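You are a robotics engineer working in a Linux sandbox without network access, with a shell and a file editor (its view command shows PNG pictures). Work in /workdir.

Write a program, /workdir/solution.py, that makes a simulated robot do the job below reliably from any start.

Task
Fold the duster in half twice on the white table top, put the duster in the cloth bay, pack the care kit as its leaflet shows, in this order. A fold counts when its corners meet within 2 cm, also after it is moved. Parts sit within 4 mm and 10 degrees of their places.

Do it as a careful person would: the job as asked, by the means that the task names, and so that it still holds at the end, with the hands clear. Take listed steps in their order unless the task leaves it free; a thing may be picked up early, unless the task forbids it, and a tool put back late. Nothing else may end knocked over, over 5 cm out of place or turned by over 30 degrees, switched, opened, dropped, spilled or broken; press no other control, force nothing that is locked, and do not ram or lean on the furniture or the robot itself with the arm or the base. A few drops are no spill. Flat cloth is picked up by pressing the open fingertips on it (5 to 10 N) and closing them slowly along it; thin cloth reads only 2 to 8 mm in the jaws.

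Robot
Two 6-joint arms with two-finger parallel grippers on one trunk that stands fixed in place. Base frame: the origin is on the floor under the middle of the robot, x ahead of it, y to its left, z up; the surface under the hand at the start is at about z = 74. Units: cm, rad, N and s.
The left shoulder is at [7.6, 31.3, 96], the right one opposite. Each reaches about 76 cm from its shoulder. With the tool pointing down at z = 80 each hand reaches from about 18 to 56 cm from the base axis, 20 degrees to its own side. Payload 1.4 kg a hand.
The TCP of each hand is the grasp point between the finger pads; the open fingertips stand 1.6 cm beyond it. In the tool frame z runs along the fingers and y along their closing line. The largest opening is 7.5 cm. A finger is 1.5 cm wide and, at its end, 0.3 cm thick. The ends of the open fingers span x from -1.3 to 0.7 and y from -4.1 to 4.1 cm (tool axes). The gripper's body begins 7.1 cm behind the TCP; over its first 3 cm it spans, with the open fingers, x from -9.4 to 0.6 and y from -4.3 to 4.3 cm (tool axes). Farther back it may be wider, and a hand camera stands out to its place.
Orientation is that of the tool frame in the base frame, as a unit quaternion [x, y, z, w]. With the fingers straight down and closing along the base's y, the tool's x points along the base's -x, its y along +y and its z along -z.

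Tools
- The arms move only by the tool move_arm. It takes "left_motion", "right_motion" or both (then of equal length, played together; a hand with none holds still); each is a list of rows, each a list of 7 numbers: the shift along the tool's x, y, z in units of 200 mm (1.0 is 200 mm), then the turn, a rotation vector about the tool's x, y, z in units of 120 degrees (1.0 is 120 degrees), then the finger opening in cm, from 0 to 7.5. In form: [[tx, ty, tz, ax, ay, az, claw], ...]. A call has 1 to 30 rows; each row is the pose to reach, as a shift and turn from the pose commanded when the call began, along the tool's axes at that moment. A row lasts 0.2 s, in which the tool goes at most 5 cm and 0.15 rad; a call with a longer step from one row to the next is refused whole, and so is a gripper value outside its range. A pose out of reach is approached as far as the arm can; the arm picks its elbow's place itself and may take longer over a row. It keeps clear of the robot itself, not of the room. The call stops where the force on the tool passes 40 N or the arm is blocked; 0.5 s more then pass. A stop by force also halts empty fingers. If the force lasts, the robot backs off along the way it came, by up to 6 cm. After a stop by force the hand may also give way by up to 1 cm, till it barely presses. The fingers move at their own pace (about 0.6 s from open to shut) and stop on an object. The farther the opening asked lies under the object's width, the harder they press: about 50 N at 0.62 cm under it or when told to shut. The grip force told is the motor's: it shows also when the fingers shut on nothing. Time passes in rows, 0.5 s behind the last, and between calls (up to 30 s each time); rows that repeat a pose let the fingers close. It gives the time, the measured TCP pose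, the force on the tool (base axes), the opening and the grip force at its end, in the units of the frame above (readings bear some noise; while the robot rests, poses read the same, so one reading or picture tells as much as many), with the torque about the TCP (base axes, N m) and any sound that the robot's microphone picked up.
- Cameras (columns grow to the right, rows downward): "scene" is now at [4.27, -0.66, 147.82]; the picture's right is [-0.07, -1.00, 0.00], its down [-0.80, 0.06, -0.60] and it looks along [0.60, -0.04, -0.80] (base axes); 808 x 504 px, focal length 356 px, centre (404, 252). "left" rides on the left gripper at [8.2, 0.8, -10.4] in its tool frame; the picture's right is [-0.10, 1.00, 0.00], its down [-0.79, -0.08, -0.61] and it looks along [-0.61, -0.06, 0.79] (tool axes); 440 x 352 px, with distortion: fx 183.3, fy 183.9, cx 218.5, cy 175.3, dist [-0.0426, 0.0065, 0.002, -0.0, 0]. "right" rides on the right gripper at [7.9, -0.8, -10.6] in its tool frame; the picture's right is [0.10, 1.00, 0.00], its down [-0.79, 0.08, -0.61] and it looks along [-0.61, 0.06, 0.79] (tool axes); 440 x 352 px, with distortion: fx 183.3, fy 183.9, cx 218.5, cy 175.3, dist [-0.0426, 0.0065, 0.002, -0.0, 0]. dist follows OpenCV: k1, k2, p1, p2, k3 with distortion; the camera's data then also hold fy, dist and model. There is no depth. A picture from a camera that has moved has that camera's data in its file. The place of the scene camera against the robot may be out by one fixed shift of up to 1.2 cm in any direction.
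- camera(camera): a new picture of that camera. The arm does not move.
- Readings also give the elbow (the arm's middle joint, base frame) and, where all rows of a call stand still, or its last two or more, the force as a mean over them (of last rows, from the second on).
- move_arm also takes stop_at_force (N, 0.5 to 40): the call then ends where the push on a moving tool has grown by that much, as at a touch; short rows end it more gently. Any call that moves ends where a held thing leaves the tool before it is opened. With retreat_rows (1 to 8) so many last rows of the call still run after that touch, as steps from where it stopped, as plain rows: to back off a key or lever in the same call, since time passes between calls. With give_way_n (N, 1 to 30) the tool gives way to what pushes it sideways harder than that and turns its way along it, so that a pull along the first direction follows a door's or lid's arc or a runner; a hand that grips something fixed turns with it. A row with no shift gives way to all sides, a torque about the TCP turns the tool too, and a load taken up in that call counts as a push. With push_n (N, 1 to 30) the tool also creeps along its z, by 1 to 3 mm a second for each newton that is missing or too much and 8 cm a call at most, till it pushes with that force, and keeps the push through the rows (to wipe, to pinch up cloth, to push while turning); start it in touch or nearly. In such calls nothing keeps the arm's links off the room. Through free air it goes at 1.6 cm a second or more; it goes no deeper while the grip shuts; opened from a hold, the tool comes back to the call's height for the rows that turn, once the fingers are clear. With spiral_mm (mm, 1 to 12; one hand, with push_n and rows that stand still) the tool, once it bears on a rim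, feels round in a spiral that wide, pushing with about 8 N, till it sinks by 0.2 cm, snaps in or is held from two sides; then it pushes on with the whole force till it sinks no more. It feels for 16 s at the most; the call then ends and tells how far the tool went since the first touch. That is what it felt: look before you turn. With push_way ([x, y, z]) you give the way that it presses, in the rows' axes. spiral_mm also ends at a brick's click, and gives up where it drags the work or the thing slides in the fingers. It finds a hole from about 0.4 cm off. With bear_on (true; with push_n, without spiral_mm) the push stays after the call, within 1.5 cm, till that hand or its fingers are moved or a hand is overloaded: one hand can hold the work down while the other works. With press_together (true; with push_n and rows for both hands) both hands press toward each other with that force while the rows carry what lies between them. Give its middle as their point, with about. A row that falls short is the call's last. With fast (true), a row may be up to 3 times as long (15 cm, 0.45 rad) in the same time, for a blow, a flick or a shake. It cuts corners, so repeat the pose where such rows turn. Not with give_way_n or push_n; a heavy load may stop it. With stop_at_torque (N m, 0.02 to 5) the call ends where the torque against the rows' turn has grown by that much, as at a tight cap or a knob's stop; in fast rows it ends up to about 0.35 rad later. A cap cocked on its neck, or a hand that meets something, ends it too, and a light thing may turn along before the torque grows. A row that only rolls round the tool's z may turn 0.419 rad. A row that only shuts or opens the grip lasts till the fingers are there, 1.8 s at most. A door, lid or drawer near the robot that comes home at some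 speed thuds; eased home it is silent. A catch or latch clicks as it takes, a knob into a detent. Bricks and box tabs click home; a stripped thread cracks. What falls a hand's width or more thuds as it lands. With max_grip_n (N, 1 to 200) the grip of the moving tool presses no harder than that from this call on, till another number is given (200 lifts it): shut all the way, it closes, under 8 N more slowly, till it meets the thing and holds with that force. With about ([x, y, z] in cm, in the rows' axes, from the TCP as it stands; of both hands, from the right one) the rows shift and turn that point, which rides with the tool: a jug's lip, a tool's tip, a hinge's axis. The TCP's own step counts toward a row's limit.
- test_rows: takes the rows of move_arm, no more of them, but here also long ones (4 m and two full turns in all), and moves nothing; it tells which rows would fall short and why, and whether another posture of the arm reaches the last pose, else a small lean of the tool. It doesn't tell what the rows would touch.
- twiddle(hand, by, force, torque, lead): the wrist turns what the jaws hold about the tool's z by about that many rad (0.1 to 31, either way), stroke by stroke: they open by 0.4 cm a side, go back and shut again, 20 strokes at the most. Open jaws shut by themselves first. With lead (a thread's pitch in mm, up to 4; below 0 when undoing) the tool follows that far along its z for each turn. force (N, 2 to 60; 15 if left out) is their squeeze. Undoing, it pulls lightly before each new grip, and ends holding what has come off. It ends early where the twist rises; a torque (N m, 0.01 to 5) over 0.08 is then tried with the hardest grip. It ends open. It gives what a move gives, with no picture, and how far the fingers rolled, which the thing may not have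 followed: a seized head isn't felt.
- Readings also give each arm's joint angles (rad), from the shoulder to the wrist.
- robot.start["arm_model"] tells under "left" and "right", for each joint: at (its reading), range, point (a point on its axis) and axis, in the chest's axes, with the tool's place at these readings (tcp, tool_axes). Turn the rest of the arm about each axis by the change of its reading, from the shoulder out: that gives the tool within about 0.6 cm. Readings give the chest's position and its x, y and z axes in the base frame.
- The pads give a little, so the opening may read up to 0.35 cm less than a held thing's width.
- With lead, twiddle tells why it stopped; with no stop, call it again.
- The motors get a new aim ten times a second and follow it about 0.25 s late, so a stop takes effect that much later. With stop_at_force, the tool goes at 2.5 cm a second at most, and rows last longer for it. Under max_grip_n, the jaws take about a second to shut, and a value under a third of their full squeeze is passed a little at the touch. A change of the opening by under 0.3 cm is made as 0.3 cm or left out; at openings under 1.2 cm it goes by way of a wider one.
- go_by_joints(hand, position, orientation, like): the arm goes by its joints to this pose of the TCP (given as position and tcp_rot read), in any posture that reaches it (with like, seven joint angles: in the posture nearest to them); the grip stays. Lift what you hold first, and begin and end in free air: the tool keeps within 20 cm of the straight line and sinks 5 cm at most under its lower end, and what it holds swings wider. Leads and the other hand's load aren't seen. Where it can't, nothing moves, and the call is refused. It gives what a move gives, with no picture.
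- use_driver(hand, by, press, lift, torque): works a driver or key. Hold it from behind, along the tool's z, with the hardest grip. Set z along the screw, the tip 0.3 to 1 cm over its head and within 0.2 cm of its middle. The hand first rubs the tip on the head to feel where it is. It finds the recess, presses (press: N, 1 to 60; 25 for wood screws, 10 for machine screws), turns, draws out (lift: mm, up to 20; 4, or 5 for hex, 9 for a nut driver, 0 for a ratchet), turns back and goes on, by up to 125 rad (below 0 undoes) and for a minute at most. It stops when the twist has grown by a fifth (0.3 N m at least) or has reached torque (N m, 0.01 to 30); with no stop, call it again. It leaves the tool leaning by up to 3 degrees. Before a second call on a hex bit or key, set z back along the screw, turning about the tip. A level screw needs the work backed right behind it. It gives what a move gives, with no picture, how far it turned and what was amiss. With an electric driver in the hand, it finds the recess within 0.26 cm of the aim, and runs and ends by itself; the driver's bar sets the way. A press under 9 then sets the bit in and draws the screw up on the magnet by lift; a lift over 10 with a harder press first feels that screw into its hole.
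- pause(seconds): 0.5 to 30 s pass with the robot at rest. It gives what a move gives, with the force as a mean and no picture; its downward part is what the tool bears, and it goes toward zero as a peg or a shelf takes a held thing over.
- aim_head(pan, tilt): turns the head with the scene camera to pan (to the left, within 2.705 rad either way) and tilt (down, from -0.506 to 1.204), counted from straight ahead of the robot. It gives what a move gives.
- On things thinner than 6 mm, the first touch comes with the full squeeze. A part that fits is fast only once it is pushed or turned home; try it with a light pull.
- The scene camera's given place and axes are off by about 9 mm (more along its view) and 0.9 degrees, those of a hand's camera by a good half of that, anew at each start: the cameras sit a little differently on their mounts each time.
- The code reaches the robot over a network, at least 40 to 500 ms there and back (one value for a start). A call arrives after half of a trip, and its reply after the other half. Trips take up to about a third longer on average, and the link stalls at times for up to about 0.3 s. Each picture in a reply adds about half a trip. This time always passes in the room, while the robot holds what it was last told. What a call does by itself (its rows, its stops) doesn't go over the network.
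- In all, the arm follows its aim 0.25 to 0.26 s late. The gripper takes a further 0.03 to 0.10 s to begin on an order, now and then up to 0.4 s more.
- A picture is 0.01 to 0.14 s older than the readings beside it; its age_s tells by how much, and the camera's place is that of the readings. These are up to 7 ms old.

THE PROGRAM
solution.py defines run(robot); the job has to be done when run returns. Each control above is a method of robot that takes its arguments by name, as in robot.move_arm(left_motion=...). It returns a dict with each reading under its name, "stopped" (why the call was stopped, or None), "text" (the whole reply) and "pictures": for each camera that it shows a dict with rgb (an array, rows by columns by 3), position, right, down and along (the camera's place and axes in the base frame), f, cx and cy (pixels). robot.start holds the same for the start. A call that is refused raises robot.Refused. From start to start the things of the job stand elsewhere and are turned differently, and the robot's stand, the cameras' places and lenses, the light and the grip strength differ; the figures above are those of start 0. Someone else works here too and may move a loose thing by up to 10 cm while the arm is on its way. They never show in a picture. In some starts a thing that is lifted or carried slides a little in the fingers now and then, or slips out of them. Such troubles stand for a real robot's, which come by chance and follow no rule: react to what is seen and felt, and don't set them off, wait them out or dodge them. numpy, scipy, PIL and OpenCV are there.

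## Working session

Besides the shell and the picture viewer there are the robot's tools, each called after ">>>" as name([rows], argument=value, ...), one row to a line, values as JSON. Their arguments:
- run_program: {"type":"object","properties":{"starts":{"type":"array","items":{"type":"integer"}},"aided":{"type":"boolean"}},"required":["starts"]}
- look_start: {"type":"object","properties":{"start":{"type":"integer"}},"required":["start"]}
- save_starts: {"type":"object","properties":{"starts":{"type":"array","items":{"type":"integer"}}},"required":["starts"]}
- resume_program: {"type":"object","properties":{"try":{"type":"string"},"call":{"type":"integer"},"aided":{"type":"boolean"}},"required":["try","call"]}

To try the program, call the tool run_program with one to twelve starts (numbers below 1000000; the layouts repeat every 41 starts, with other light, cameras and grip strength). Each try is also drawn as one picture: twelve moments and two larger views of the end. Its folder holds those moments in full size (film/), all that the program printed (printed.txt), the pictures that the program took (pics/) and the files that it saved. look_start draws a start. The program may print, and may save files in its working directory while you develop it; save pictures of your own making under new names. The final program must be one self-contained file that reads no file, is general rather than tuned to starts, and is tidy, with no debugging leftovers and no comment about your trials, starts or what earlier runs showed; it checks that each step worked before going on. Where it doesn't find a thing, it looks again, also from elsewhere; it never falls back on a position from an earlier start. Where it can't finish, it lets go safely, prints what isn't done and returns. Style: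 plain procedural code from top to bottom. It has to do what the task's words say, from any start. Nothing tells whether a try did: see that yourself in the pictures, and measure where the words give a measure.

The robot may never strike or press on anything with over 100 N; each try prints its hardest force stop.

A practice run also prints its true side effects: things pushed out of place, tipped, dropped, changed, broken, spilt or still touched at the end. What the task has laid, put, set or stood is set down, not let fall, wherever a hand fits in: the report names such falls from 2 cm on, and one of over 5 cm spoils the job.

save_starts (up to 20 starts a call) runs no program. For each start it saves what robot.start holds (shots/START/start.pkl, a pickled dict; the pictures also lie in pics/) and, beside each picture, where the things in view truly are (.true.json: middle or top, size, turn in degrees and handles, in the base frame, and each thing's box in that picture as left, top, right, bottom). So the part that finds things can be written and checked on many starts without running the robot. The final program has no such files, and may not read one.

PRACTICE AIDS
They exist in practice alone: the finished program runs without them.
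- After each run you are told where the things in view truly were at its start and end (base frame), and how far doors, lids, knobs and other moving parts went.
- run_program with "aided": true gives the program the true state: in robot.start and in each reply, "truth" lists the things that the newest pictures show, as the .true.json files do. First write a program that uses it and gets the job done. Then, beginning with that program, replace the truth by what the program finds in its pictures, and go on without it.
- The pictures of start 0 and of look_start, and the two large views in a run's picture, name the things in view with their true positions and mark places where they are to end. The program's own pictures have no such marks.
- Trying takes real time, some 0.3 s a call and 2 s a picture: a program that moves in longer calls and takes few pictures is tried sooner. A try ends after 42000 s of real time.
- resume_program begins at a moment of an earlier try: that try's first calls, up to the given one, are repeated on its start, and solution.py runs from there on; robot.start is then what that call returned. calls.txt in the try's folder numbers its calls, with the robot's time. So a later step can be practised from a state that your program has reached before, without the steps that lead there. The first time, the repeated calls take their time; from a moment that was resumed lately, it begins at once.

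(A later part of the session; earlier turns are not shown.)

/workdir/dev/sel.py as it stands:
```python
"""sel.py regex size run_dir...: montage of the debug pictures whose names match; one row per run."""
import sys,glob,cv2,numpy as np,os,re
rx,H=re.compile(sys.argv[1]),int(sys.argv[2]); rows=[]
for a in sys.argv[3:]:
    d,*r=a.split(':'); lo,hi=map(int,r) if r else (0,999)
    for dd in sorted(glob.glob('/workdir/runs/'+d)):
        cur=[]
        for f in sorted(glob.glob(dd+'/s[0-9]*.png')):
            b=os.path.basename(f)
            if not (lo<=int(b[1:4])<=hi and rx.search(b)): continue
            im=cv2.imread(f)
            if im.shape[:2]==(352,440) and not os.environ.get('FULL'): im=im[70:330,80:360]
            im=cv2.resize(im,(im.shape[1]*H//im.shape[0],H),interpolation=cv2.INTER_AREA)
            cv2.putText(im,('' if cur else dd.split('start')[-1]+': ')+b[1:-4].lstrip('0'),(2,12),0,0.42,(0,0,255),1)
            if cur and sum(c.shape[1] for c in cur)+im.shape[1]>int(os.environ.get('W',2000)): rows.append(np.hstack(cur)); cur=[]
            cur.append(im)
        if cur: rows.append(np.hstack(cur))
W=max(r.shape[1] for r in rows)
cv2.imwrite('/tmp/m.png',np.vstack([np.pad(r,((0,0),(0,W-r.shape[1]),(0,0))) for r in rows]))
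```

```bash
cd /workdir/dev; sed -n 284,562p e_cloth.py
```

```text
               for k, share in enumerate(np.linspace(0, 1, rows) if rows > 3 else np.ones(rows))], force)
        bearing_well = []
        for hand, pose in poses.items():
            axis = unit(np.cross(pose[1][:, 1], UP))
            twist, load = axis @ S["last"][hand + "_wrist_torque"], S["last"][hand + "_ft_force"][2]
            lever = np.clip(100 * twist / max(load, 3.0) / (opening / 2), -1, 1)
            gains[hand] *= 0.55 if lever * levers[hand] < -0.1 else 1.0
            shifts[hand], turns[hand] = 0.5 * (placed(TIP, pose) - tip_of(hand))[:2], gains[hand] * lever * axis
            levers[hand] = lever
            bearing_well.append(abs(lever) < 0.45 and load > 0.7 * force)
            print("   bear", hand, "%.2f" % lever, load, -2 * shifts[hand])  # DEV
        if all(bearing_well):
            break
    for hand, pose in poses.items():
        S["felt table"][hand] = TABLE_Z + np.clip((tip_of(hand) - placed(TIP, pose))[2] - 0.1, -0.7, 0.7)


def pinch(holds, opening, force):
    """Pinches up the cloth as planned and lifts it a little."""
    poses = {hand: hold["pose"] for hand, hold in holds.items()}
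    if not play(rows_through([{hand: (*raised(pose, up), opening) for hand, pose in poses.items()} for up in (3.0, 1.2, 0.8)], 3.0)):
        raise LostHold
    behind = {hand: np.clip(S["aim"][hand][0] - S["pose"][hand][0], -0.8, 0.8) for hand in poses}
    play([{hand: (p + behind[hand] * [1, 1, 0.5] + UP * 0.5, R, opening) for hand, (p, R) in poses.items()}] * 2)
    bear_evenly(poses, opening, force)
    down = {hand: tip_of(hand) - placed(TIP, pose) for hand, pose in poses.items()}  # DEV
    for _ in range(3):
        opening = min(opening, max(map(gap, poses)))
        openings = [opening, *np.arange(opening - 0.4, 0.5, -0.4), 0.0, 0.0]
        if press([{hand: (*raised(S["aim"][hand], -0.04 * (k + 1)), now) for hand in poses}
                  for k, now in enumerate(openings)], force):
            break
    S["grip"].update({hand: 0.0 for hand in poses})
    print("   shut", [(gap(hand), S["last"][hand + "_gripper_force"]) for hand in poses])  # DEV
    got = {hand: tip_of(hand) - placed(TIP, pose) for hand, pose in poses.items()}  # DEV
    play(rows_through([{hand: (*raised(S["aim"][hand], 4.0), 0.0) for hand in poses}] * 2, 2.0))
    resync(*poses)
    for hand in poses: print("   pinch", hand, placed(TIP, poses[hand])[:2], "down", down[hand], "got", got[hand], "gap", gap(hand), S["last"][hand + "_gripper_force"], near_corner(tip_of(hand)[:2]))  # DEV


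def aimed(hand, hold, layers):
    """The same plan after a look with the hand's camera; None if the duster is no longer there, or its corner is
    not found where several layers are to be taken."""
    view, corner, spot = look(hand), hold["corner"], hold["spot"]
    z = CLOTH_Z + 0.1 * (layers - 1) + level_at(spot)
    seen = corner and corner_in(view, corner, 2.5, z)
    if seen is None:
        pixels = project(view, np.column_stack([grid(spot - 3.5, spot + 3.5, 0.5), np.full(225, z)]))
        covered = sample(np.float32(cloth_mask(view, True)), pixels, 0).sum()
        return hold if covered >= 0.15 * sample(view["free"], pixels, 0).sum() and layers == 1 else None
    turn = wrap(angle_of(seen["inward"]) - angle_of(corner["inward"]))
    R = rot([0, 0, turn])[:2, :2]
    return hold_at(hand, seen["tip"] + R @ (spot - corner["tip"]), hold["yaws"] + turn, hold["pitch"], seen)


def hovering(hold):
    """The pose over a hold from which the hand's camera also sees its corner."""
    p, R = hold["pose"]
    to_corner = hold["corner"]["tip"] - hold["spot"] if hold["corner"] else np.zeros(2)
    return p + at(unit(to_corner) * max(0.3 * norm(to_corner), norm(to_corner) - 2.5), 5.0), R


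def take_up(holds, opening=DEEP + OUTSIDE, force=6, layers=1):
    """The hands go to their holds and pinch up the duster; one that gets nothing tries again. Gives the holds taken."""
    S["grip"].update({hand: opening for hand in holds})
    approach({hand: hovering(hold) for hand, hold in holds.items()})
    hands = list(holds)
    for _ in range(3):
        holds = dict(holds, **{hand: aimed(hand, holds[hand], layers) for hand in hands})
        if not all(holds.values()):
            break
        pinch({hand: holds[hand] for hand in hands}, opening, force)
        hands = [hand for hand in holds if not has_cloth(hand)]
        if not hands:
            return holds
        opening += 0.6 * (layers == 1)
        play([{hand: (*hovering(holds[hand]), opening) for hand in hands}] * 3)
    raise LostHold


def carry_cloth(ways, step=3.0):
    """Takes the hands that hold the duster along their ways. After a stop they go on if they still hold it."""
    frames = rows_through(frames_along(ways, step))
    for _ in range(4):
        if play(frames) or not all(map(has_cloth, ways)):
            break
        nearest = np.argmin([sum(norm(frame[hand][0] - S["pose"][hand][0]) for hand in ways) for frame in frames])
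        frames = frames[min(nearest + 2, len(frames) - 1):]
    if not all(has_cloth(hand) and norm(way[-1][0] - S["pose"][hand][0]) < 8 for hand, way in ways.items()):
        raise LostHold


def let_go(*hands, wide=3.0):
    """Opens the fingers close over the table and lifts them off the cloth."""
    play([{hand: (*raised(S["aim"][hand], 0.05 * k), wide * min(k, 5) / 5) for hand in hands} for k in range(1, 7)])
    travel({hand: [raised(S["aim"][hand], 7.0)] for hand in hands}, step=2.5)


def withdraw(hands=tuple(SIDE)):
    """Takes the hands up and apart, then out of the head's view."""
    ways = {}
    for hand in hands:
        p, R = S["aim"][hand]
        if abs(p[1]) < 40:
            away = p + [max(0.0, 28 - p[0]), 8 * SIDE[hand], 7 * (p[2] < 92)]
            ways[hand] = [(away, wrist_pose(hand, away, wrist_angles(hand, p, R)))]
    if ways:
        travel(ways)
    park(*hands)


def trailing_way(hand):
    """A way that lifts the duster off the table and draws it across the zone, so that its farthest corner trails."""
    side, here = SIDE[hand], tip_of(hand)[:2]
    first, last = S["zone"] + [7, -16 * side], S["zone"] + [12, 18 * side]
    way = [(here, 8 + 2 * level_at(here)), (0.6 * here + 0.4 * (S["zone"] + [12, 0]), 28), (first + [2, 6 * side], 39), (first, 39),
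           (0.9 * first + 0.1 * last, 34), (0.1 * first + 0.9 * last, 4), (last, 2)]
    return [holding(hand, spot, height, tool(-0.7 * side, 0.3)) for spot, height in way]


def lay_aside():
    """After a mishap: lays down in the zone what a hand still holds, and takes the hands away."""
    resync(*SIDE)
    holders = [hand for hand in SIDE if has_cloth(hand)]
    high = any(tip_of(hand)[2] > TABLE_Z + 8 for hand in holders)
    if len(holders) == 2 and high:
        travel(abreast([(2, 20), (20, 2)], max(11.0, norm(between_hands()) - 1)))
    empty = [hand for hand in SIDE if hand not in holders]
    S["grip"].update({hand: 3.0 for hand in empty})
    withdraw(empty)
    if len(holders) == 1 and high:
        travel({holders[0]: trailing_way(holders[0])})
    if holders:
        travel({hand: [raised(S["aim"][hand], min(0.0, TABLE_Z + level_at(tip_of(hand)[:2]) + 2 - tip_of(hand)[2]))]
                for hand in holders})
        let_go(*holders)
    withdraw()


# ---------------------------------------------------------------- spreading the duster

def hanging_stations(x):
    """Stations that lift the duster from where the hands hold it till it hangs free at x."""
    here = (tip_of("left") + tip_of("right"))[0] / 2 - S["zone"][0]
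    return [(0.85 * here + 0.15 * x, 13), (0.4 * here + 0.6 * x, 25), (x, HANGS + 4)]


def shake(hands, reach):
    """Shakes out the hanging duster."""
    start = {hand: S["aim"][hand] for hand in hands}
    hanging("before", hands)  # DEV
    play([{hand: (p + reach * jolt * np.array([1.0, 0, 0.6]), R, 0.0) for hand, (p, R) in start.items()}
          for jolt in [1, 0] * 5 + [0.5] + [0] * 6], fast=True)
    hanging("after", hands)  # DEV


def lay_out(span, length=None):
    """Lifts the duster by both hands and lays it down going away from the robot, so that its lower end trails.
    If it is not known how it hangs, the hands first draw it taut."""
    carry_cloth(abreast(hanging_stations(2), span))
    while span - norm(between_hands()) < 1.2 and span < 40 and not length:
        span += 2.5
        carry_cloth(abreast([(2, HANGS + 4)], span))
    if not length:
        span = norm(between_hands())
        length = HANGS - 6 * (span > 31)
        carry_cloth(abreast([(2, HANGS + 4)], span))
    print("taut at", round(norm(between_hands()), 1), gap("left"), gap("right"))  # DEV
    shake(SIDE, SHAKE)
    # The lower end first only grazes the table, so that it trails and does not tuck under.
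    graze = [(max(21.0 - S["zone"][0], -7), length + 0.8)] * 4 + [(5, length - 0.9), (9, length - 3)]
    carry_cloth(abreast(graze + [(length + 3, 2.2)], span), 2.0)
    S["trailing"] = S["zone"]


def edge_holds(corners, top_only, way=1):
    """The plans for both hands at the corners of an edge that faces the robot (way 1) or away from it."""
    inset = INSET + 0.8 * top_only
    pitch = pitch_for(norm(corners["left"]["tip"] - corners["right"]["tip"]) - 2 * inset)
    return {hand: corner_hold(hand, corner, way * SIDE[hand], pitch, inset, inside_for(top_only))
            for hand, corner in corners.items()}


def by_edge(outline, corners):
    """Hangs the duster by the corners of an edge. If that is a whole hem, it is folded in half; else laid out."""
    top_only = openness(outline) < 0.6
    holds = edge_holds(corners, top_only)
    if not fit_together(holds):
        return False
    top("edge", pts=[hold["spot"] for hold in holds.values()], outline=outline); print("EDGE", top_only)  # DEV
    if not top_only and norm(corners["left"]["tip"] - corners["right"]["tip"]) > 27.6: mark("edge%d" % _N[0])  # DEV
    seen = [hold["corner"] for hold in take_up(holds).values()]
    length = norm(seen[0]["tip"] - seen[1]["tip"])
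    whole = not top_only and length > CLOTH - 0.6 and all("blunt" in corner for corner in seen)
    span = norm(between_hands())
    print("   edge %.2f span %.2f" % (length, span), whole, gap("left"), gap("right"))  # DEV
    if not (whole and max(map(gap, SIDE)) < TWO_LAYERS and first_fold(span + TAUT)):
        lay_out(span, HANGS - top_only)
        let_go(*SIDE)
    return True


def end_hold(hand, end, other):
    """The plan for pinching a point that sticks out, facing the other hand's point."""
    along = other - end["tip"]
    inward = unit(end["inward"] + 0.3 * unit(along) * (end["flaw"] > 1))
    return hold_at(hand, end["tip"] + OFF_TIP * inward, [angle_of(inward + weight * unit(along)) for weight in (0.3, 2, 9)],
                   pitch_for(norm(along) - 4))


def by_apex(hand):
    """With the duster laid out between two points: this hand lets go and takes the corner that trails, which is a
    neighbour of the other hand's corner. Then both lay the duster out by that hem."""
    other = other_hand(hand)
    let_go(hand)
    withdraw([hand])
    held, outline = tip_of(other)[:2], see_cloth("apex")
    apexes = [corner for corner in corners_of(outline) if corner["flaw"] < 1.6 and 18 < norm(held - corner["tip"]) < 30
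              and min((held - corner["tip"]) * [1, -SIDE[hand]]) > 7]
    hold = apexes and end_hold(hand, min(apexes, key=lambda corner: corner["tip"][0] + 3 * corner["flaw"]), held)
    if hold:
        print("APEX", hold["spot"])  # DEV
        take_up({hand: hold})
        lay_out(max(norm(between_hands()) - 1, 15.0))
        let_go(hand, other)
    else:
        let_go(other)


def by_ends(outline, left, right):
    """Takes two points that stick out and lays the duster out between them."""
    holds = {"left": end_hold("left", left, right["tip"]), "right": end_hold("right", right, left["tip"])}
    if not fit_together(holds):
        return False
    top("ends", pts=[hold["spot"] for hold in holds.values()], outline=outline); print("ENDS")  # DEV
    take_up(holds)
    lay_out(max(norm(between_hands()) - 1, 15.0))
    let_go(*SIDE)
    return True


def by_point(outline, spot, inward):
    """One hand takes the top layer near the border and draws the duster across the zone. The other one takes the
    corner that trails, and both lay it out."""
    for hand in sorted(SIDE, key=lambda hand: norm(spot - BASE[hand][:2]) + 15 * SIDE[hand] * inward[1]):
        hold = hold_at(hand, spot, angle_of(inward) + np.array([0, 0.5, -0.5, math.pi, 1, -1]), 0.1)
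        if hold:
            break
    else:
        return False
    top("trail", pts=[hold["spot"]], outline=outline); print("TRAIL")  # DEV
    take_up({hand: hold}, 4.6)
    way = trailing_way(hand)
    carry_cloth({hand: way[:4]}, 3.5)
    shake([hand], SHAKE)
    carry_cloth({hand: way[4:]}, 3.5)
    other, held = other_hand(hand), tip_of(hand)[:2]
    tail = max(corners_of(see_cloth("tail")), key=lambda end: norm(end["tip"] - held), default=None)
    hold = tail and norm(tail["tip"] - held) > 18 and end_hold(other, tail, held)
    if hold and gap(hand) < 0.45:
        take_up({other: hold})
        lay_out(max(norm(between_hands()) - 1, 15.0))
        by_apex(hand if gap(other) < 0.3 else other)
    else:
        let_go(hand)
        S["trailing"] = tail["tip"] if tail else S["zone"]
    return True


def ways_to_spread(outline):
    """What the duster might be taken by: (merit, the step, its arguments)."""
    corners, middle, found = corners_of(outline), outline.mean(0), []
    for first in corners:
        from_tail, flaw = norm(first["tip"] - S["trailing"]), min(first["flaw"], 1.5)
        is_clean = flaw < 1 and from_tail < 12
        inward = unit(first["inward"] + unit(middle - first["tip"]) * (not is_clean))
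        found.append((12 + 25 * (openness(outline) < 0.56) + 0.5 * norm(first["tip"] - middle) - 0.2 * from_tail - 2 * flaw,
                      by_point, (first["tip"] + inward * (OFF_TIP if is_clean else 4.2), inward)))
        for second in corners:
```

>>> resume_program(try="124_start14", call=222, aided=true)

```text
start 14: the program ran to its end; ended at 533 s after 136 calls; force stops 0; side effects: none; picture: runs/128_start14/film.png
truly, at the start (base frame, cm): duster middle [35.6, 2.2, 76.0], its own corners [[30.9, 1.5, 74.1], [37.1, -7.0, 74.1], [29.6, -0.6, 76.0], [33.2, 14.6, 74.1]], 22% lying open; white table top top [51.0, -2.0, 74.0], turned -90.0 degrees; cloth bay top [44.5, -34.5, 74.4], turned -90.0 degrees; worktop oil bottle middle [31.4, 37.7, 79.6], turned 133.0 degrees; green beeswax tin middle [48.7, 27.4, 76.3], turned -168.0 degrees; touch up pot middle [45.0, 39.6, 76.9], turned 2.0 degrees; cork block middle [34.3, 27.7, 77.7], turned 118.0 degrees; brown filler stick middle [22.6, 14.2, 77.0], turned 57.0 degrees; white filler stick middle [23.5, 41.7, 77.0], turned 75.0 degrees; black filler stick middle [34.0, 18.7, 77.0], turned 141.0 degrees; yellow filler stick middle [56.1, 31.6, 77.0], turned -2.0 degrees; care kit caddy middle [38.1, -34.5, 75.7], turned -90.0 degrees
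truly, at the end (base frame, cm): duster middle [35.2, -1.0, 75.3], its own corners [[40.0, 8.8, 74.9], [41.4, 5.5, 74.1], [44.0, -2.6, 75.0], [39.7, -0.3, 74.1]], 29% lying open; white table top top [51.0, -2.0, 74.0], turned -90.0 degrees; cloth bay top [44.5, -34.5, 74.4], turned -90.0 degrees; worktop oil bottle middle [31.4, 37.7, 79.6], turned 133.0 degrees; green beeswax tin middle [53.8, 44.8, 76.3], turned -147.0 degrees; touch up pot middle [45.0, 39.6, 76.9], turned 2.0 degrees; cork block middle [42.3, 49.0, 77.7], turned 118.0 degrees; brown filler stick middle [32.4, 47.2, 77.0], turned 122.0 degrees; white filler stick middle [23.5, 41.7, 77.0], turned 75.0 degrees; black filler stick middle [38.5, 30.8, 77.0], turned -178.0 degrees; yellow filler stick middle [56.1, 31.6, 77.0], turned -2.0 degrees; care kit caddy middle [38.1, -34.5, 75.7], turned -90.0 degrees; folded shorts middle [36.0, 78.8, 76.4], turned -89.0 degrees; folded shorts middle [35.4, 77.9, 74.8], turned -91.0 degrees
```

```bash
cd /workdir; grep -v "bear " runs/128_start14/log.txt | cut -c1-330; ls runs/128_start14 | head -80
```

```text
 325.6 top 1 loop ([[29.0, -14.5, 74.5], [56.6, -13.9, 75.4], [56.9, 13.8, 75.5], [28.8, 13.7, 75.8]], 0.96, 75.8) area 808 [27.6, 27.7, 28.1, 28.2, 39.8, 39.2]
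 325.6 top 2 edge ([[29.0, -14.5, 74.5], [56.6, -13.9, 75.4], [56.9, 13.8, 75.5], [28.8, 13.7, 75.8]], 0.96, 75.8) area 808 [27.6, 27.7, 28.1, 28.2, 39.8, 39.2]
 325.6 EDGE False
 327.4 MARK edge2
 333.4 corner left 0.62 [29.19 14.1 ] [-0.8 -0.2] 0.05 (3, array([0.5, 0.3])) BLUNT
 333.4 corner right 0.82 [ 29.29 -13.95] [-0.1 -0.4] 0.00 (0, array([-0.1,  0.3])) 
 363.6    shut [(0.81, 19.8), (0.15, 56.0)]
 364.8    pinch left [29.82 12.43] down [-0.03  0.15 -0.16] got [ 0.58 -0.27  0.16] gap 0.18 56.1 (3, array([-0.5,  1.3]))
 364.8    pinch right [ 30.51 -12.77] down [-0.1  -0.2  -0.32] got [ 0.74  0.25 -0.28] gap 0.15 56.3 (0, array([-1.2, -0.9]))
 364.8    edge 28.26 span 26.00 True 0.18 0.15
 377.0 corner left 0.80 [43.  14.9] [-0.1  1.3] 0.00 (2, array([-0.1, -0. ])) 
 377.0 corner right 0.78 [ 43.  -13.9] [0.1 0.1] -0.05 (1, array([-0.3,  1.2])) BLUNT
 377.0 FAR [-0.2 30. ] 30.000666659259423 ([[33.8, -13.2, 81.8], [42.7, -13.1, 75.2], [42.7, 15.7, 75.3], [34.1, 12.9, 82.7]], 0.56, 82.7)
 380.5 down ([[40.9, -12.3, 76.5], [42.7, -13.2, 75.3], [43.0, 15.7, 75.3], [41.8, 13.3, 77.4]], 0.51, 77.4) [2.3, 28.9, 3.4, 25.6, 28.1, 26.6] 0.18 tip [40.5  14.04 75.32]
 380.5 [-0.51 -0.22 -0.83] tip-end [-2.41 12.86] 13.298614788449122
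 380.5 down ([[40.9, -12.3, 76.5], [42.7, -13.2, 75.3], [43.0, 15.7, 75.3], [41.8, 13.3, 77.4]], 0.51, 77.4) [2.3, 28.9, 3.4, 25.6, 28.1, 26.6] 0.15 tip [ 40.47 -11.71  75.14]
 380.5 [-0.43  0.23 -0.87] tip-end [ -2.61 -12.89] 13.298614788449122
 384.0 LAID (0.2 -1.3 0.0) (0.3 -0.3 0.0)
 389.4    pat levels {'left': np.float64(0.18121605224169457), 'right': np.float64(0.3343017659177434)} [[-0.8, -0.2, 2.9], [-1.1, -0.8, 1.5]]
 392.2    pat swept left [-0.42 -0.95  0.71] [-0.7, 0.7, -0.3] [[0.5, 0.1, 0.4], [0.5, -1.2, 0.5]]
 392.2    pat swept right [-0.66  1.18  0.7 ] [0.0, 0.2, 0.2] [[-0.1, 1.4, 0.6], [0.2, 1.0, 0.4]]
 396.3    pat held left [-0.36 -0.88 -0.06] [-0.7, 0.4, 2.4] [[0.5, 0.1, 0.0], [0.6, -1.1, 0.1]]
 396.3    pat held right [-0.6   1.11 -0.11] [-0.7, -0.1, 1.9] [[-0.0, 1.5, 0.1], [0.2, 1.1, 0.0]]
 398.2    pat free left [-0.98 -1.03  3.83] [0.6, -0.3, -1.4] [[0.5, 0.1, 0.3], [0.5, -1.1, 0.4]]
 398.2    pat free right [-1.02  1.23  3.61] [0.1, -0.8, -0.5] [[-0.1, 1.4, 0.4], [0.2, 1.0, 0.3]]
 401.1 ONELEFT None
 401.1 ONERIGHT None
 401.1 FOLDED (-0.0 -1.2 0.1) (-0.3 0.4 0.1)
 407.8 top 21 loop ([[42.9, -12.9, 74.4], [43.2, -13.3, 74.3], [43.3, 15.8, 74.3], [43.3, 14.6, 74.4]], 0.52, 75.4) area 417 [0.5, 29.1, 1.2, 27.5, 28.7, 27.9]
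 407.8 is_strip 14.5 29.625 0.970212278207433
 409.2 MARK half
 414.4 corner left 0.82 [ 29.   -13.43] [-0.2 -0.3] 0.00 (0, array([14.2,  1.3])) 
 422.6    shut [(0.0, 43.3)]
 423.8    pinch left [ 30.7  -13.13] down [-0.11  0.11 -0.05] got [-0.21  0.05 -0.15] gap 0.0 43.6 (0, array([13.3, -0.5]))
 425.2 corner left 0.80 [ 28.8  -13.73] [-0.2 -1.1] 0.00 (0, array([14.5,  1.4])) 
 449.2    shut [(0.67, 11.1)]
 450.9    pinch left [ 30.5  -14.23] down [-0.11  0.14 -0.23] got [ 0.13 -0.2  -0.17] gap 0.15 55.9 (0, array([12.7,  0.6]))
 450.9 GOT [[12.8, 12.2, 0.3], [11.6, 12.1, 0.4], [-16.5, 13.0, 0.3], [-16.4, 13.4, 0.2]] L [[-15.3, 1.4, 1.4]] 0.15 max 29.3
 456.1 ARC [[12.8, 12.6, 0.3], [11.6, 12.5, 0.4], [4.5, 11.5, 0.3], [-4.5, 7.4, 2.9]] L [[6.3, 1.6, 3.9]] 0.15 max 18.3
 456.1 corner left 0.80 [28.6  13.97] [-1.7 -0.6] 0.00 (3, array([14.6, -0.4])) 
 458.7 DOWN [[12.8, 12.8, 0.2], [11.7, 12.7, 0.3], [8.9, 10.8, 0.4], [-0.3, 5.4, 1.2]] L [[11.6, 0.2, 1.1]] 0.15 max 15.1
 458.7    tip-end [-0.37  2.32]
 461.9 RELEASED [[12.8, 12.8, 0.1], [11.7, 12.7, 0.3], [8.9, 10.9, 0.4], [-0.3, 5.7, 1.2]] L [[12.7, -0.3, 6.0]] 4.96 max 14.9
 466.1 top 29 loop ([[39.8, 9.8, 74.4], [34.6, 0.6, 75.2], [41.7, 13.7, 74.1], [41.6, 12.6, 74.3]], 0.27, 76.5) area 209 [10.6, 14.9, 1.1, 3.3, 4.3, 13.9]
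 467.5 MARK rolled
 475.7 corner left 0.79 [26.9  13.37] [0.1 1.3] 0.00 (0, array([12.9, -4.4])) 
 475.7 corner right 0.82 [26.9  -1.03] [-0.4  0.4] 0.00 (1, array([8.2, 1.7])) 
 501.9    shut [(0.18, 31.4), (0.26, 22.0)]
 503.1    pinch left [28.6  12.97] down [ 0.38 -0.13 -0.05] got [ 0.9  -0.4  -0.01] gap 0.18 32.2 (0, array([12.3, -3.1]))
 503.1    pinch right [28.1   1.07] down [ 0.2   0.1  -0.26] got [ 1.48  1.06 -0.14] gap 0.22 21.2 (1, array([6.9, 0.5]))
 503.1 SQ got (-0.1 -0.6 0.4) (-1.7 -0.1 1.1) (-6.3 -13.1 1.4) max 14.6 0.18 0.22 [27.61 13.44 76.84] [27.74  0.61 75.64] [38.6, 13.6, 74.1]
 507.4 SQ hung (-2.4 2.0 0.0) (-1.9 9.5 6.0) (0.2 6.8 5.4) max 11.4 0.18 0.22 [42.19  8.78 90.75] [41.9  -4.17 90.47] [43.0, -0.9, 74.1]
 507.4 HANG before 2 below [10.6 11.2 16.6 16.6] [3.7, 8.5, 3.1, 9.8, 11.2, 7.9]
 511.9 HANG after 2 below [10.8 11.3 16.3 16.3] [3.8, 10.1, 4.5, 11.2, 13.5, 8.7]
 511.9 SQ shaken (-3.8 2.4 0.0) (-2.4 12.1 5.5) (-0.1 8.6 5.1) max 13.5 0.18 0.22 [42.23  8.63 90.44] [42.18 -4.28 90.28] [44.5, -3.6, 74.1]
 520.4 SQ laid (-4.2 2.2 -0.8) (-3.7 11.2 0.0) (-2.5 7.8 -0.8) max 11.8 0.18 0.22 [29.84  8.71 74.87] [29.81 -4.05 75.22] [43.9, -2.5, 74.9]
 524.1 SQ free (-4.3 2.3 -0.9) (-4.0 11.4 -0.1) (-2.6 8.1 -0.9) max 12.1 5.4 5.4 [27.21  9.25 79.58] [26.95 -4.89 79.73] [44.0, -2.6, 75.0]
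 531.4 top 44 loop ([[40.0, 8.8, 74.9], [41.4, 5.5, 74.1], [44.0, -2.6, 75.0], [39.7, -0.3, 74.1]], 0.29, 77.6) area 232 [3.7, 8.6, 5.0, 9.1, 12.1, 6.0]
 531.4 is_square 15.10003662109375 21.37350845336914 0.7199258320575938
 532.8 MARK square
calls.txt
film
film.png
log.txt
pics
printed.txt
s001_Tloop.png
s002_Tedge.png
s003_left_corner.png
s004_right_corner.png
s005_left_corner.png
s006_right_corner.png
s007_left_down.png
s008_right_down.png
s009_laidleft.png
s010_laidright.png
s011_patsweptleft.png
s012_patsweptright.png
s013_patheldleft.png
s014_patheldright.png
s015_patfreeleft.png
s016_patfreeright.png
s018_oneleft.png
s020_oneright.png
s021_Tloop.png
s022_left_corner.png
s023_left_corner.png
s024_f2got.png
s025_f2arc.png
s026_left_corner.png
s027_f2down.png
s028_f2released.png
s029_Tloop.png
s030_left_corner.png
s031_right_corner.png
s032_sqgotleft.png
s033_sqgotright.png
s034_sqhungleft.png
s035_sqhungright.png
s036_hangbefore.png
s037_hangafter.png
s038_sqshakenleft.png
s039_sqshakenright.png
s040_sqlaidleft.png
s041_sqlaidright.png
s042_sqfreeleft.png
s043_sqfreeright.png
s044_Tloop.png
solution.py
state_edge2.pkl
state_half.pkl
state_rolled.pkl
state_square.pkl
v017_oneleft.pkl
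v019_oneright.pkl
```

```bash
cd /workdir/dev; W=1800 python3 sel.py 's02[1-9]|s03[0-9]|s04' 260 128_start14
```

```text
(no output)
```

View /tmp/m.png

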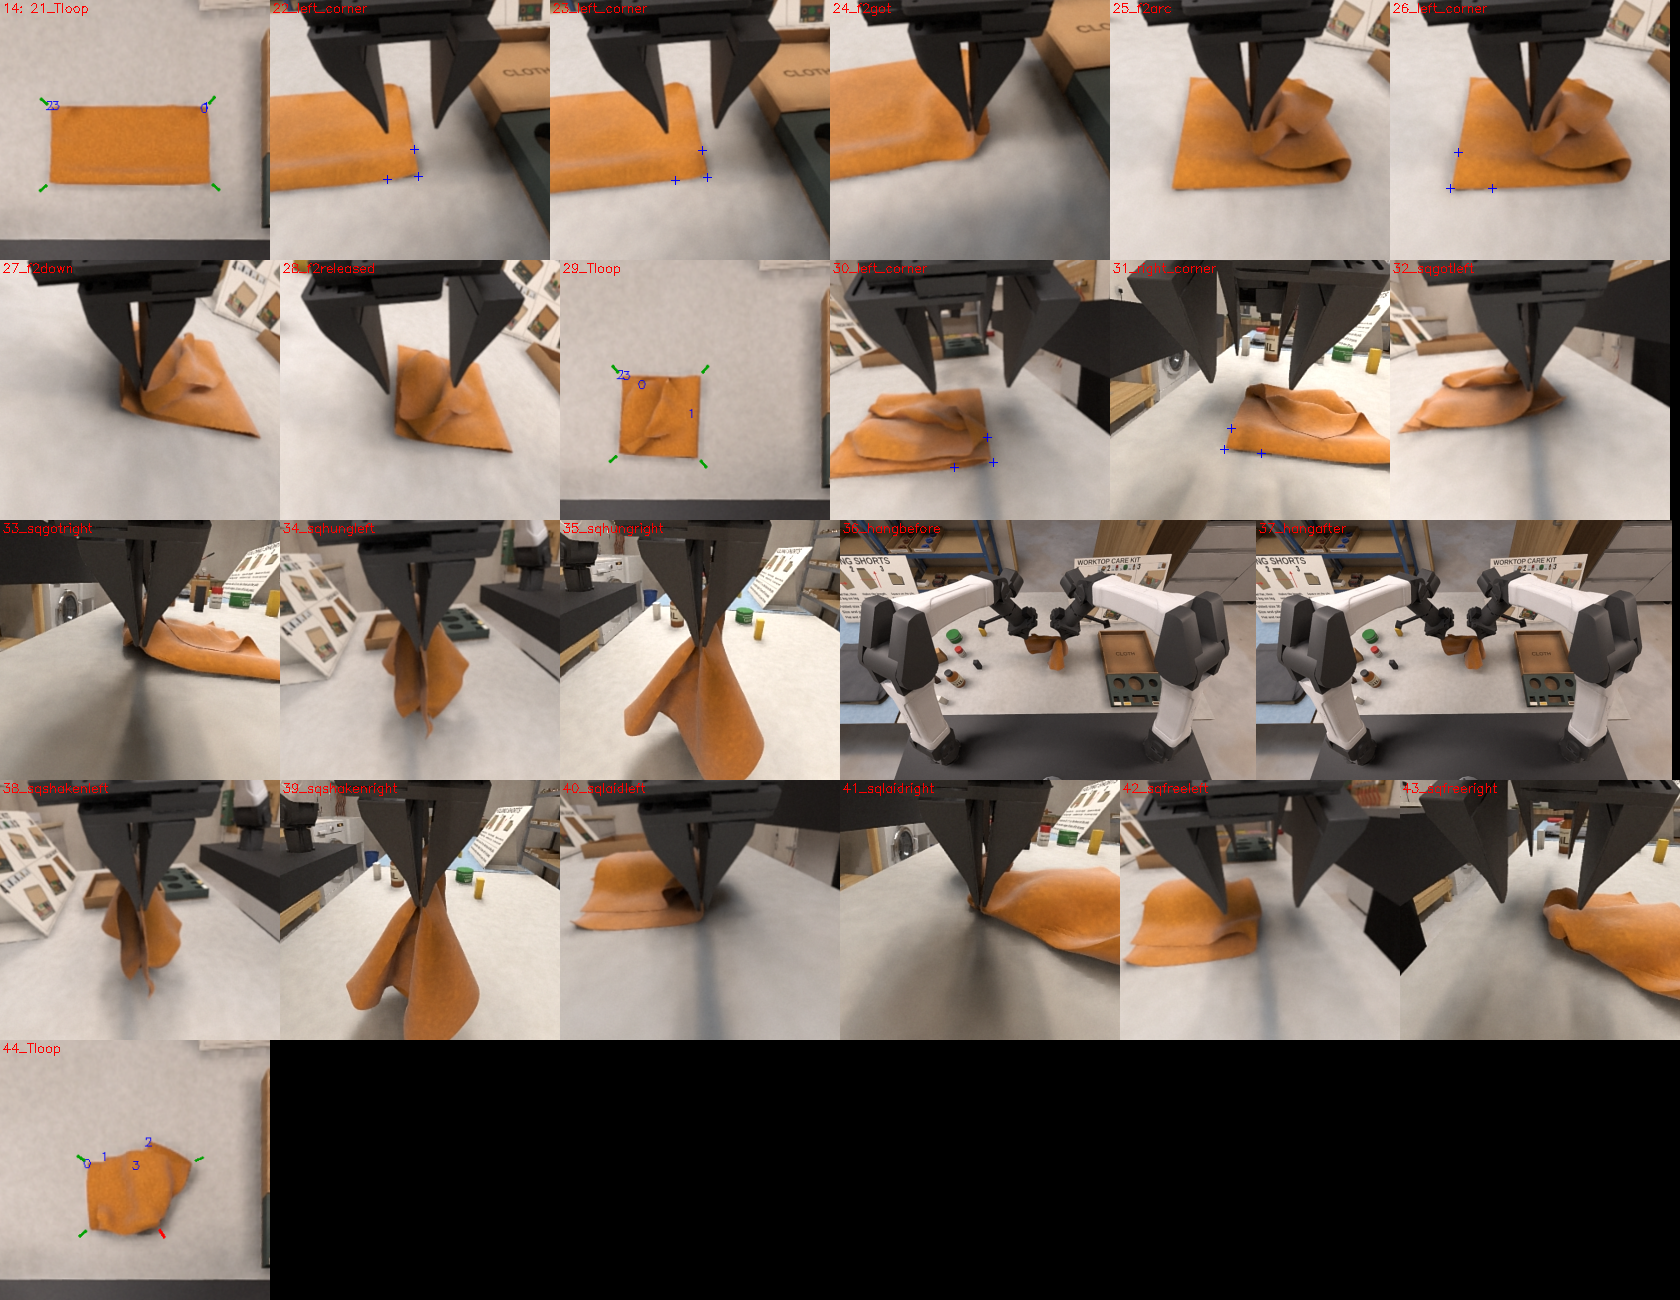

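```bash
cd /workdir/dev; wc -l *.py | sort -n | tail -12
```

```text
   607 e_cloth_v4.py
   668 d_parts.py
   726 e_cloth_v5.py
   749 e_cloth_v7.py
   753 e_cloth_v6.py
   784 e_cloth_v8.py
   789 e_cloth_v11.py
   789 e_cloth_v12.py
   830 e_cloth_v9.py
   837 e_cloth.py
   843 e_cloth_v10.py
 14909 total
```

```bash
cd /workdir/dev; cat dbg4.py; cat mk.sh; ls ../sim
```

```text
def uvz(p):
    O, U = S['frame']
    q = np.atleast_2d(p) - at(O, 74)
    return np.stack([q[:, :2] @ U, q[:, :2] @ -left_of(U), q[:, 2]], 1).round(1).tolist()

def state(tag):
    if not tr(): return
    C = np.array(tr()[0])[S['layers']] + at(gauge(), 0)
    print(tag, uvz(C), 'L', uvz(tip_of('left')), gap('left'), 'max', max(dists()))

def set_layers(U):
    C = np.array(tr()[0]); o = np.argsort(C[:, :2] @ U); far, near = list(o[2:]), list(o[:2])
    mate = {f: next((n for n in near if (n - f) % 2), near[0]) for f in far}
    far.sort(key=lambda f: C[f, 2] + C[mate[f], 2])
    S['layers'] = [far[0], far[1], mate[far[1]], mate[far[0]]]

def samples2(tag, O=None, U=None):
    keep(look('left'), 'f2' + tag)
    if O is not None:
        S['frame'] = (O, U); set_layers(U)
    state(tag.upper())

def packet_views(outline):
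    middle, diagonal = diagonal_of(outline)
    U = heading(S['open corner'] + math.pi / 4); V = -left_of(U); S['far'] = (middle, diagonal, outline)
    S['grip']['left'] = OPEN
    for k, (tag, u, v, z, yaw, pitch) in enumerate((('pktop', 3, 0, 6.5, 0, 0.15), ('pklow', 3.5, 1, 2.8, 0, 0.45), ('pkcorner', 5.4, 5.4, 3, -0.785, 0.15))):
        pose = holding('left', middle + u * U + v * V, z, tool(angle_of(-U) + yaw, pitch))
        if clearance(placed(hand_points(OPEN), pose), obstacles(('duster',))) > 0.5:
            travel({'left': [pose]}) if k else go_over('left', pose)
            sample_view(look('left'), tag, U)
    withdraw(['left'])

def samples1(end, ahead):
    S.pop('layers', None); S['ahead'] = ahead; S['far'] = (end, ahead)
    S['grip'].update(left=OPEN, right=OPEN)
    travel(facing(end, ahead, 25, [(2, 4.0)] * 2))
    for hand in SIDE: sample_view(look(hand), 'one' + hand, ahead)
    print('FOLDED', strip_err(ahead))


def hanging(tag, hands):
    keep(picture('scene'), 'hang' + tag)
    if tr():
        C = np.array(tr()[0]) + at(gauge(), 0)
        print('HANG', tag, len(hands), 'below', (tip_of(list(hands)[0])[2] - C[:, 2]).round(1), dists())

def patted(tag, corners):
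    for hand in corners:
        keep(look(hand), 'pat' + tag + hand)
        print('   pat', tag, hand, tip_of(hand) - at(corners[hand]['tip'], 74), S['last'][hand + '_ft_force'],
              tr() and [(np.array(c) + at(gauge() - corners[hand]['tip'], -74)).round(1).tolist() for c in tr()[0] if norm(c[:2] - corners[hand]['tip']) < 9])

def samples3(tag):
    for hand in SIDE: keep(look(hand), 'sq' + tag + hand)
    print('SQ', tag, layers(heading(0)), gap('left'), gap('right'), tip_of('left'), tip_of('right'), tr() and tr()[0][S['layers'][0]])
#!/bin/bash
cd /workdir/dev; cat a_core.py b_cal.py c_see.py d_parts.py e_cloth.py dbg2.py dbg3.py dbg4.py "$@" > ../solution.py; python3 -m pyflakes ../solution.py 2>/dev/null | grep -v redefinition | head; python3 -c "import ast;ast.parse(open('../solution.py').read())"
MUJOCO_LOG.TXT
back.py
cl.py
f2s.py
heaps.pkl
pol.py
pol2.py
speed.py
x1.py
x2.py
x3.py
x4.py
```

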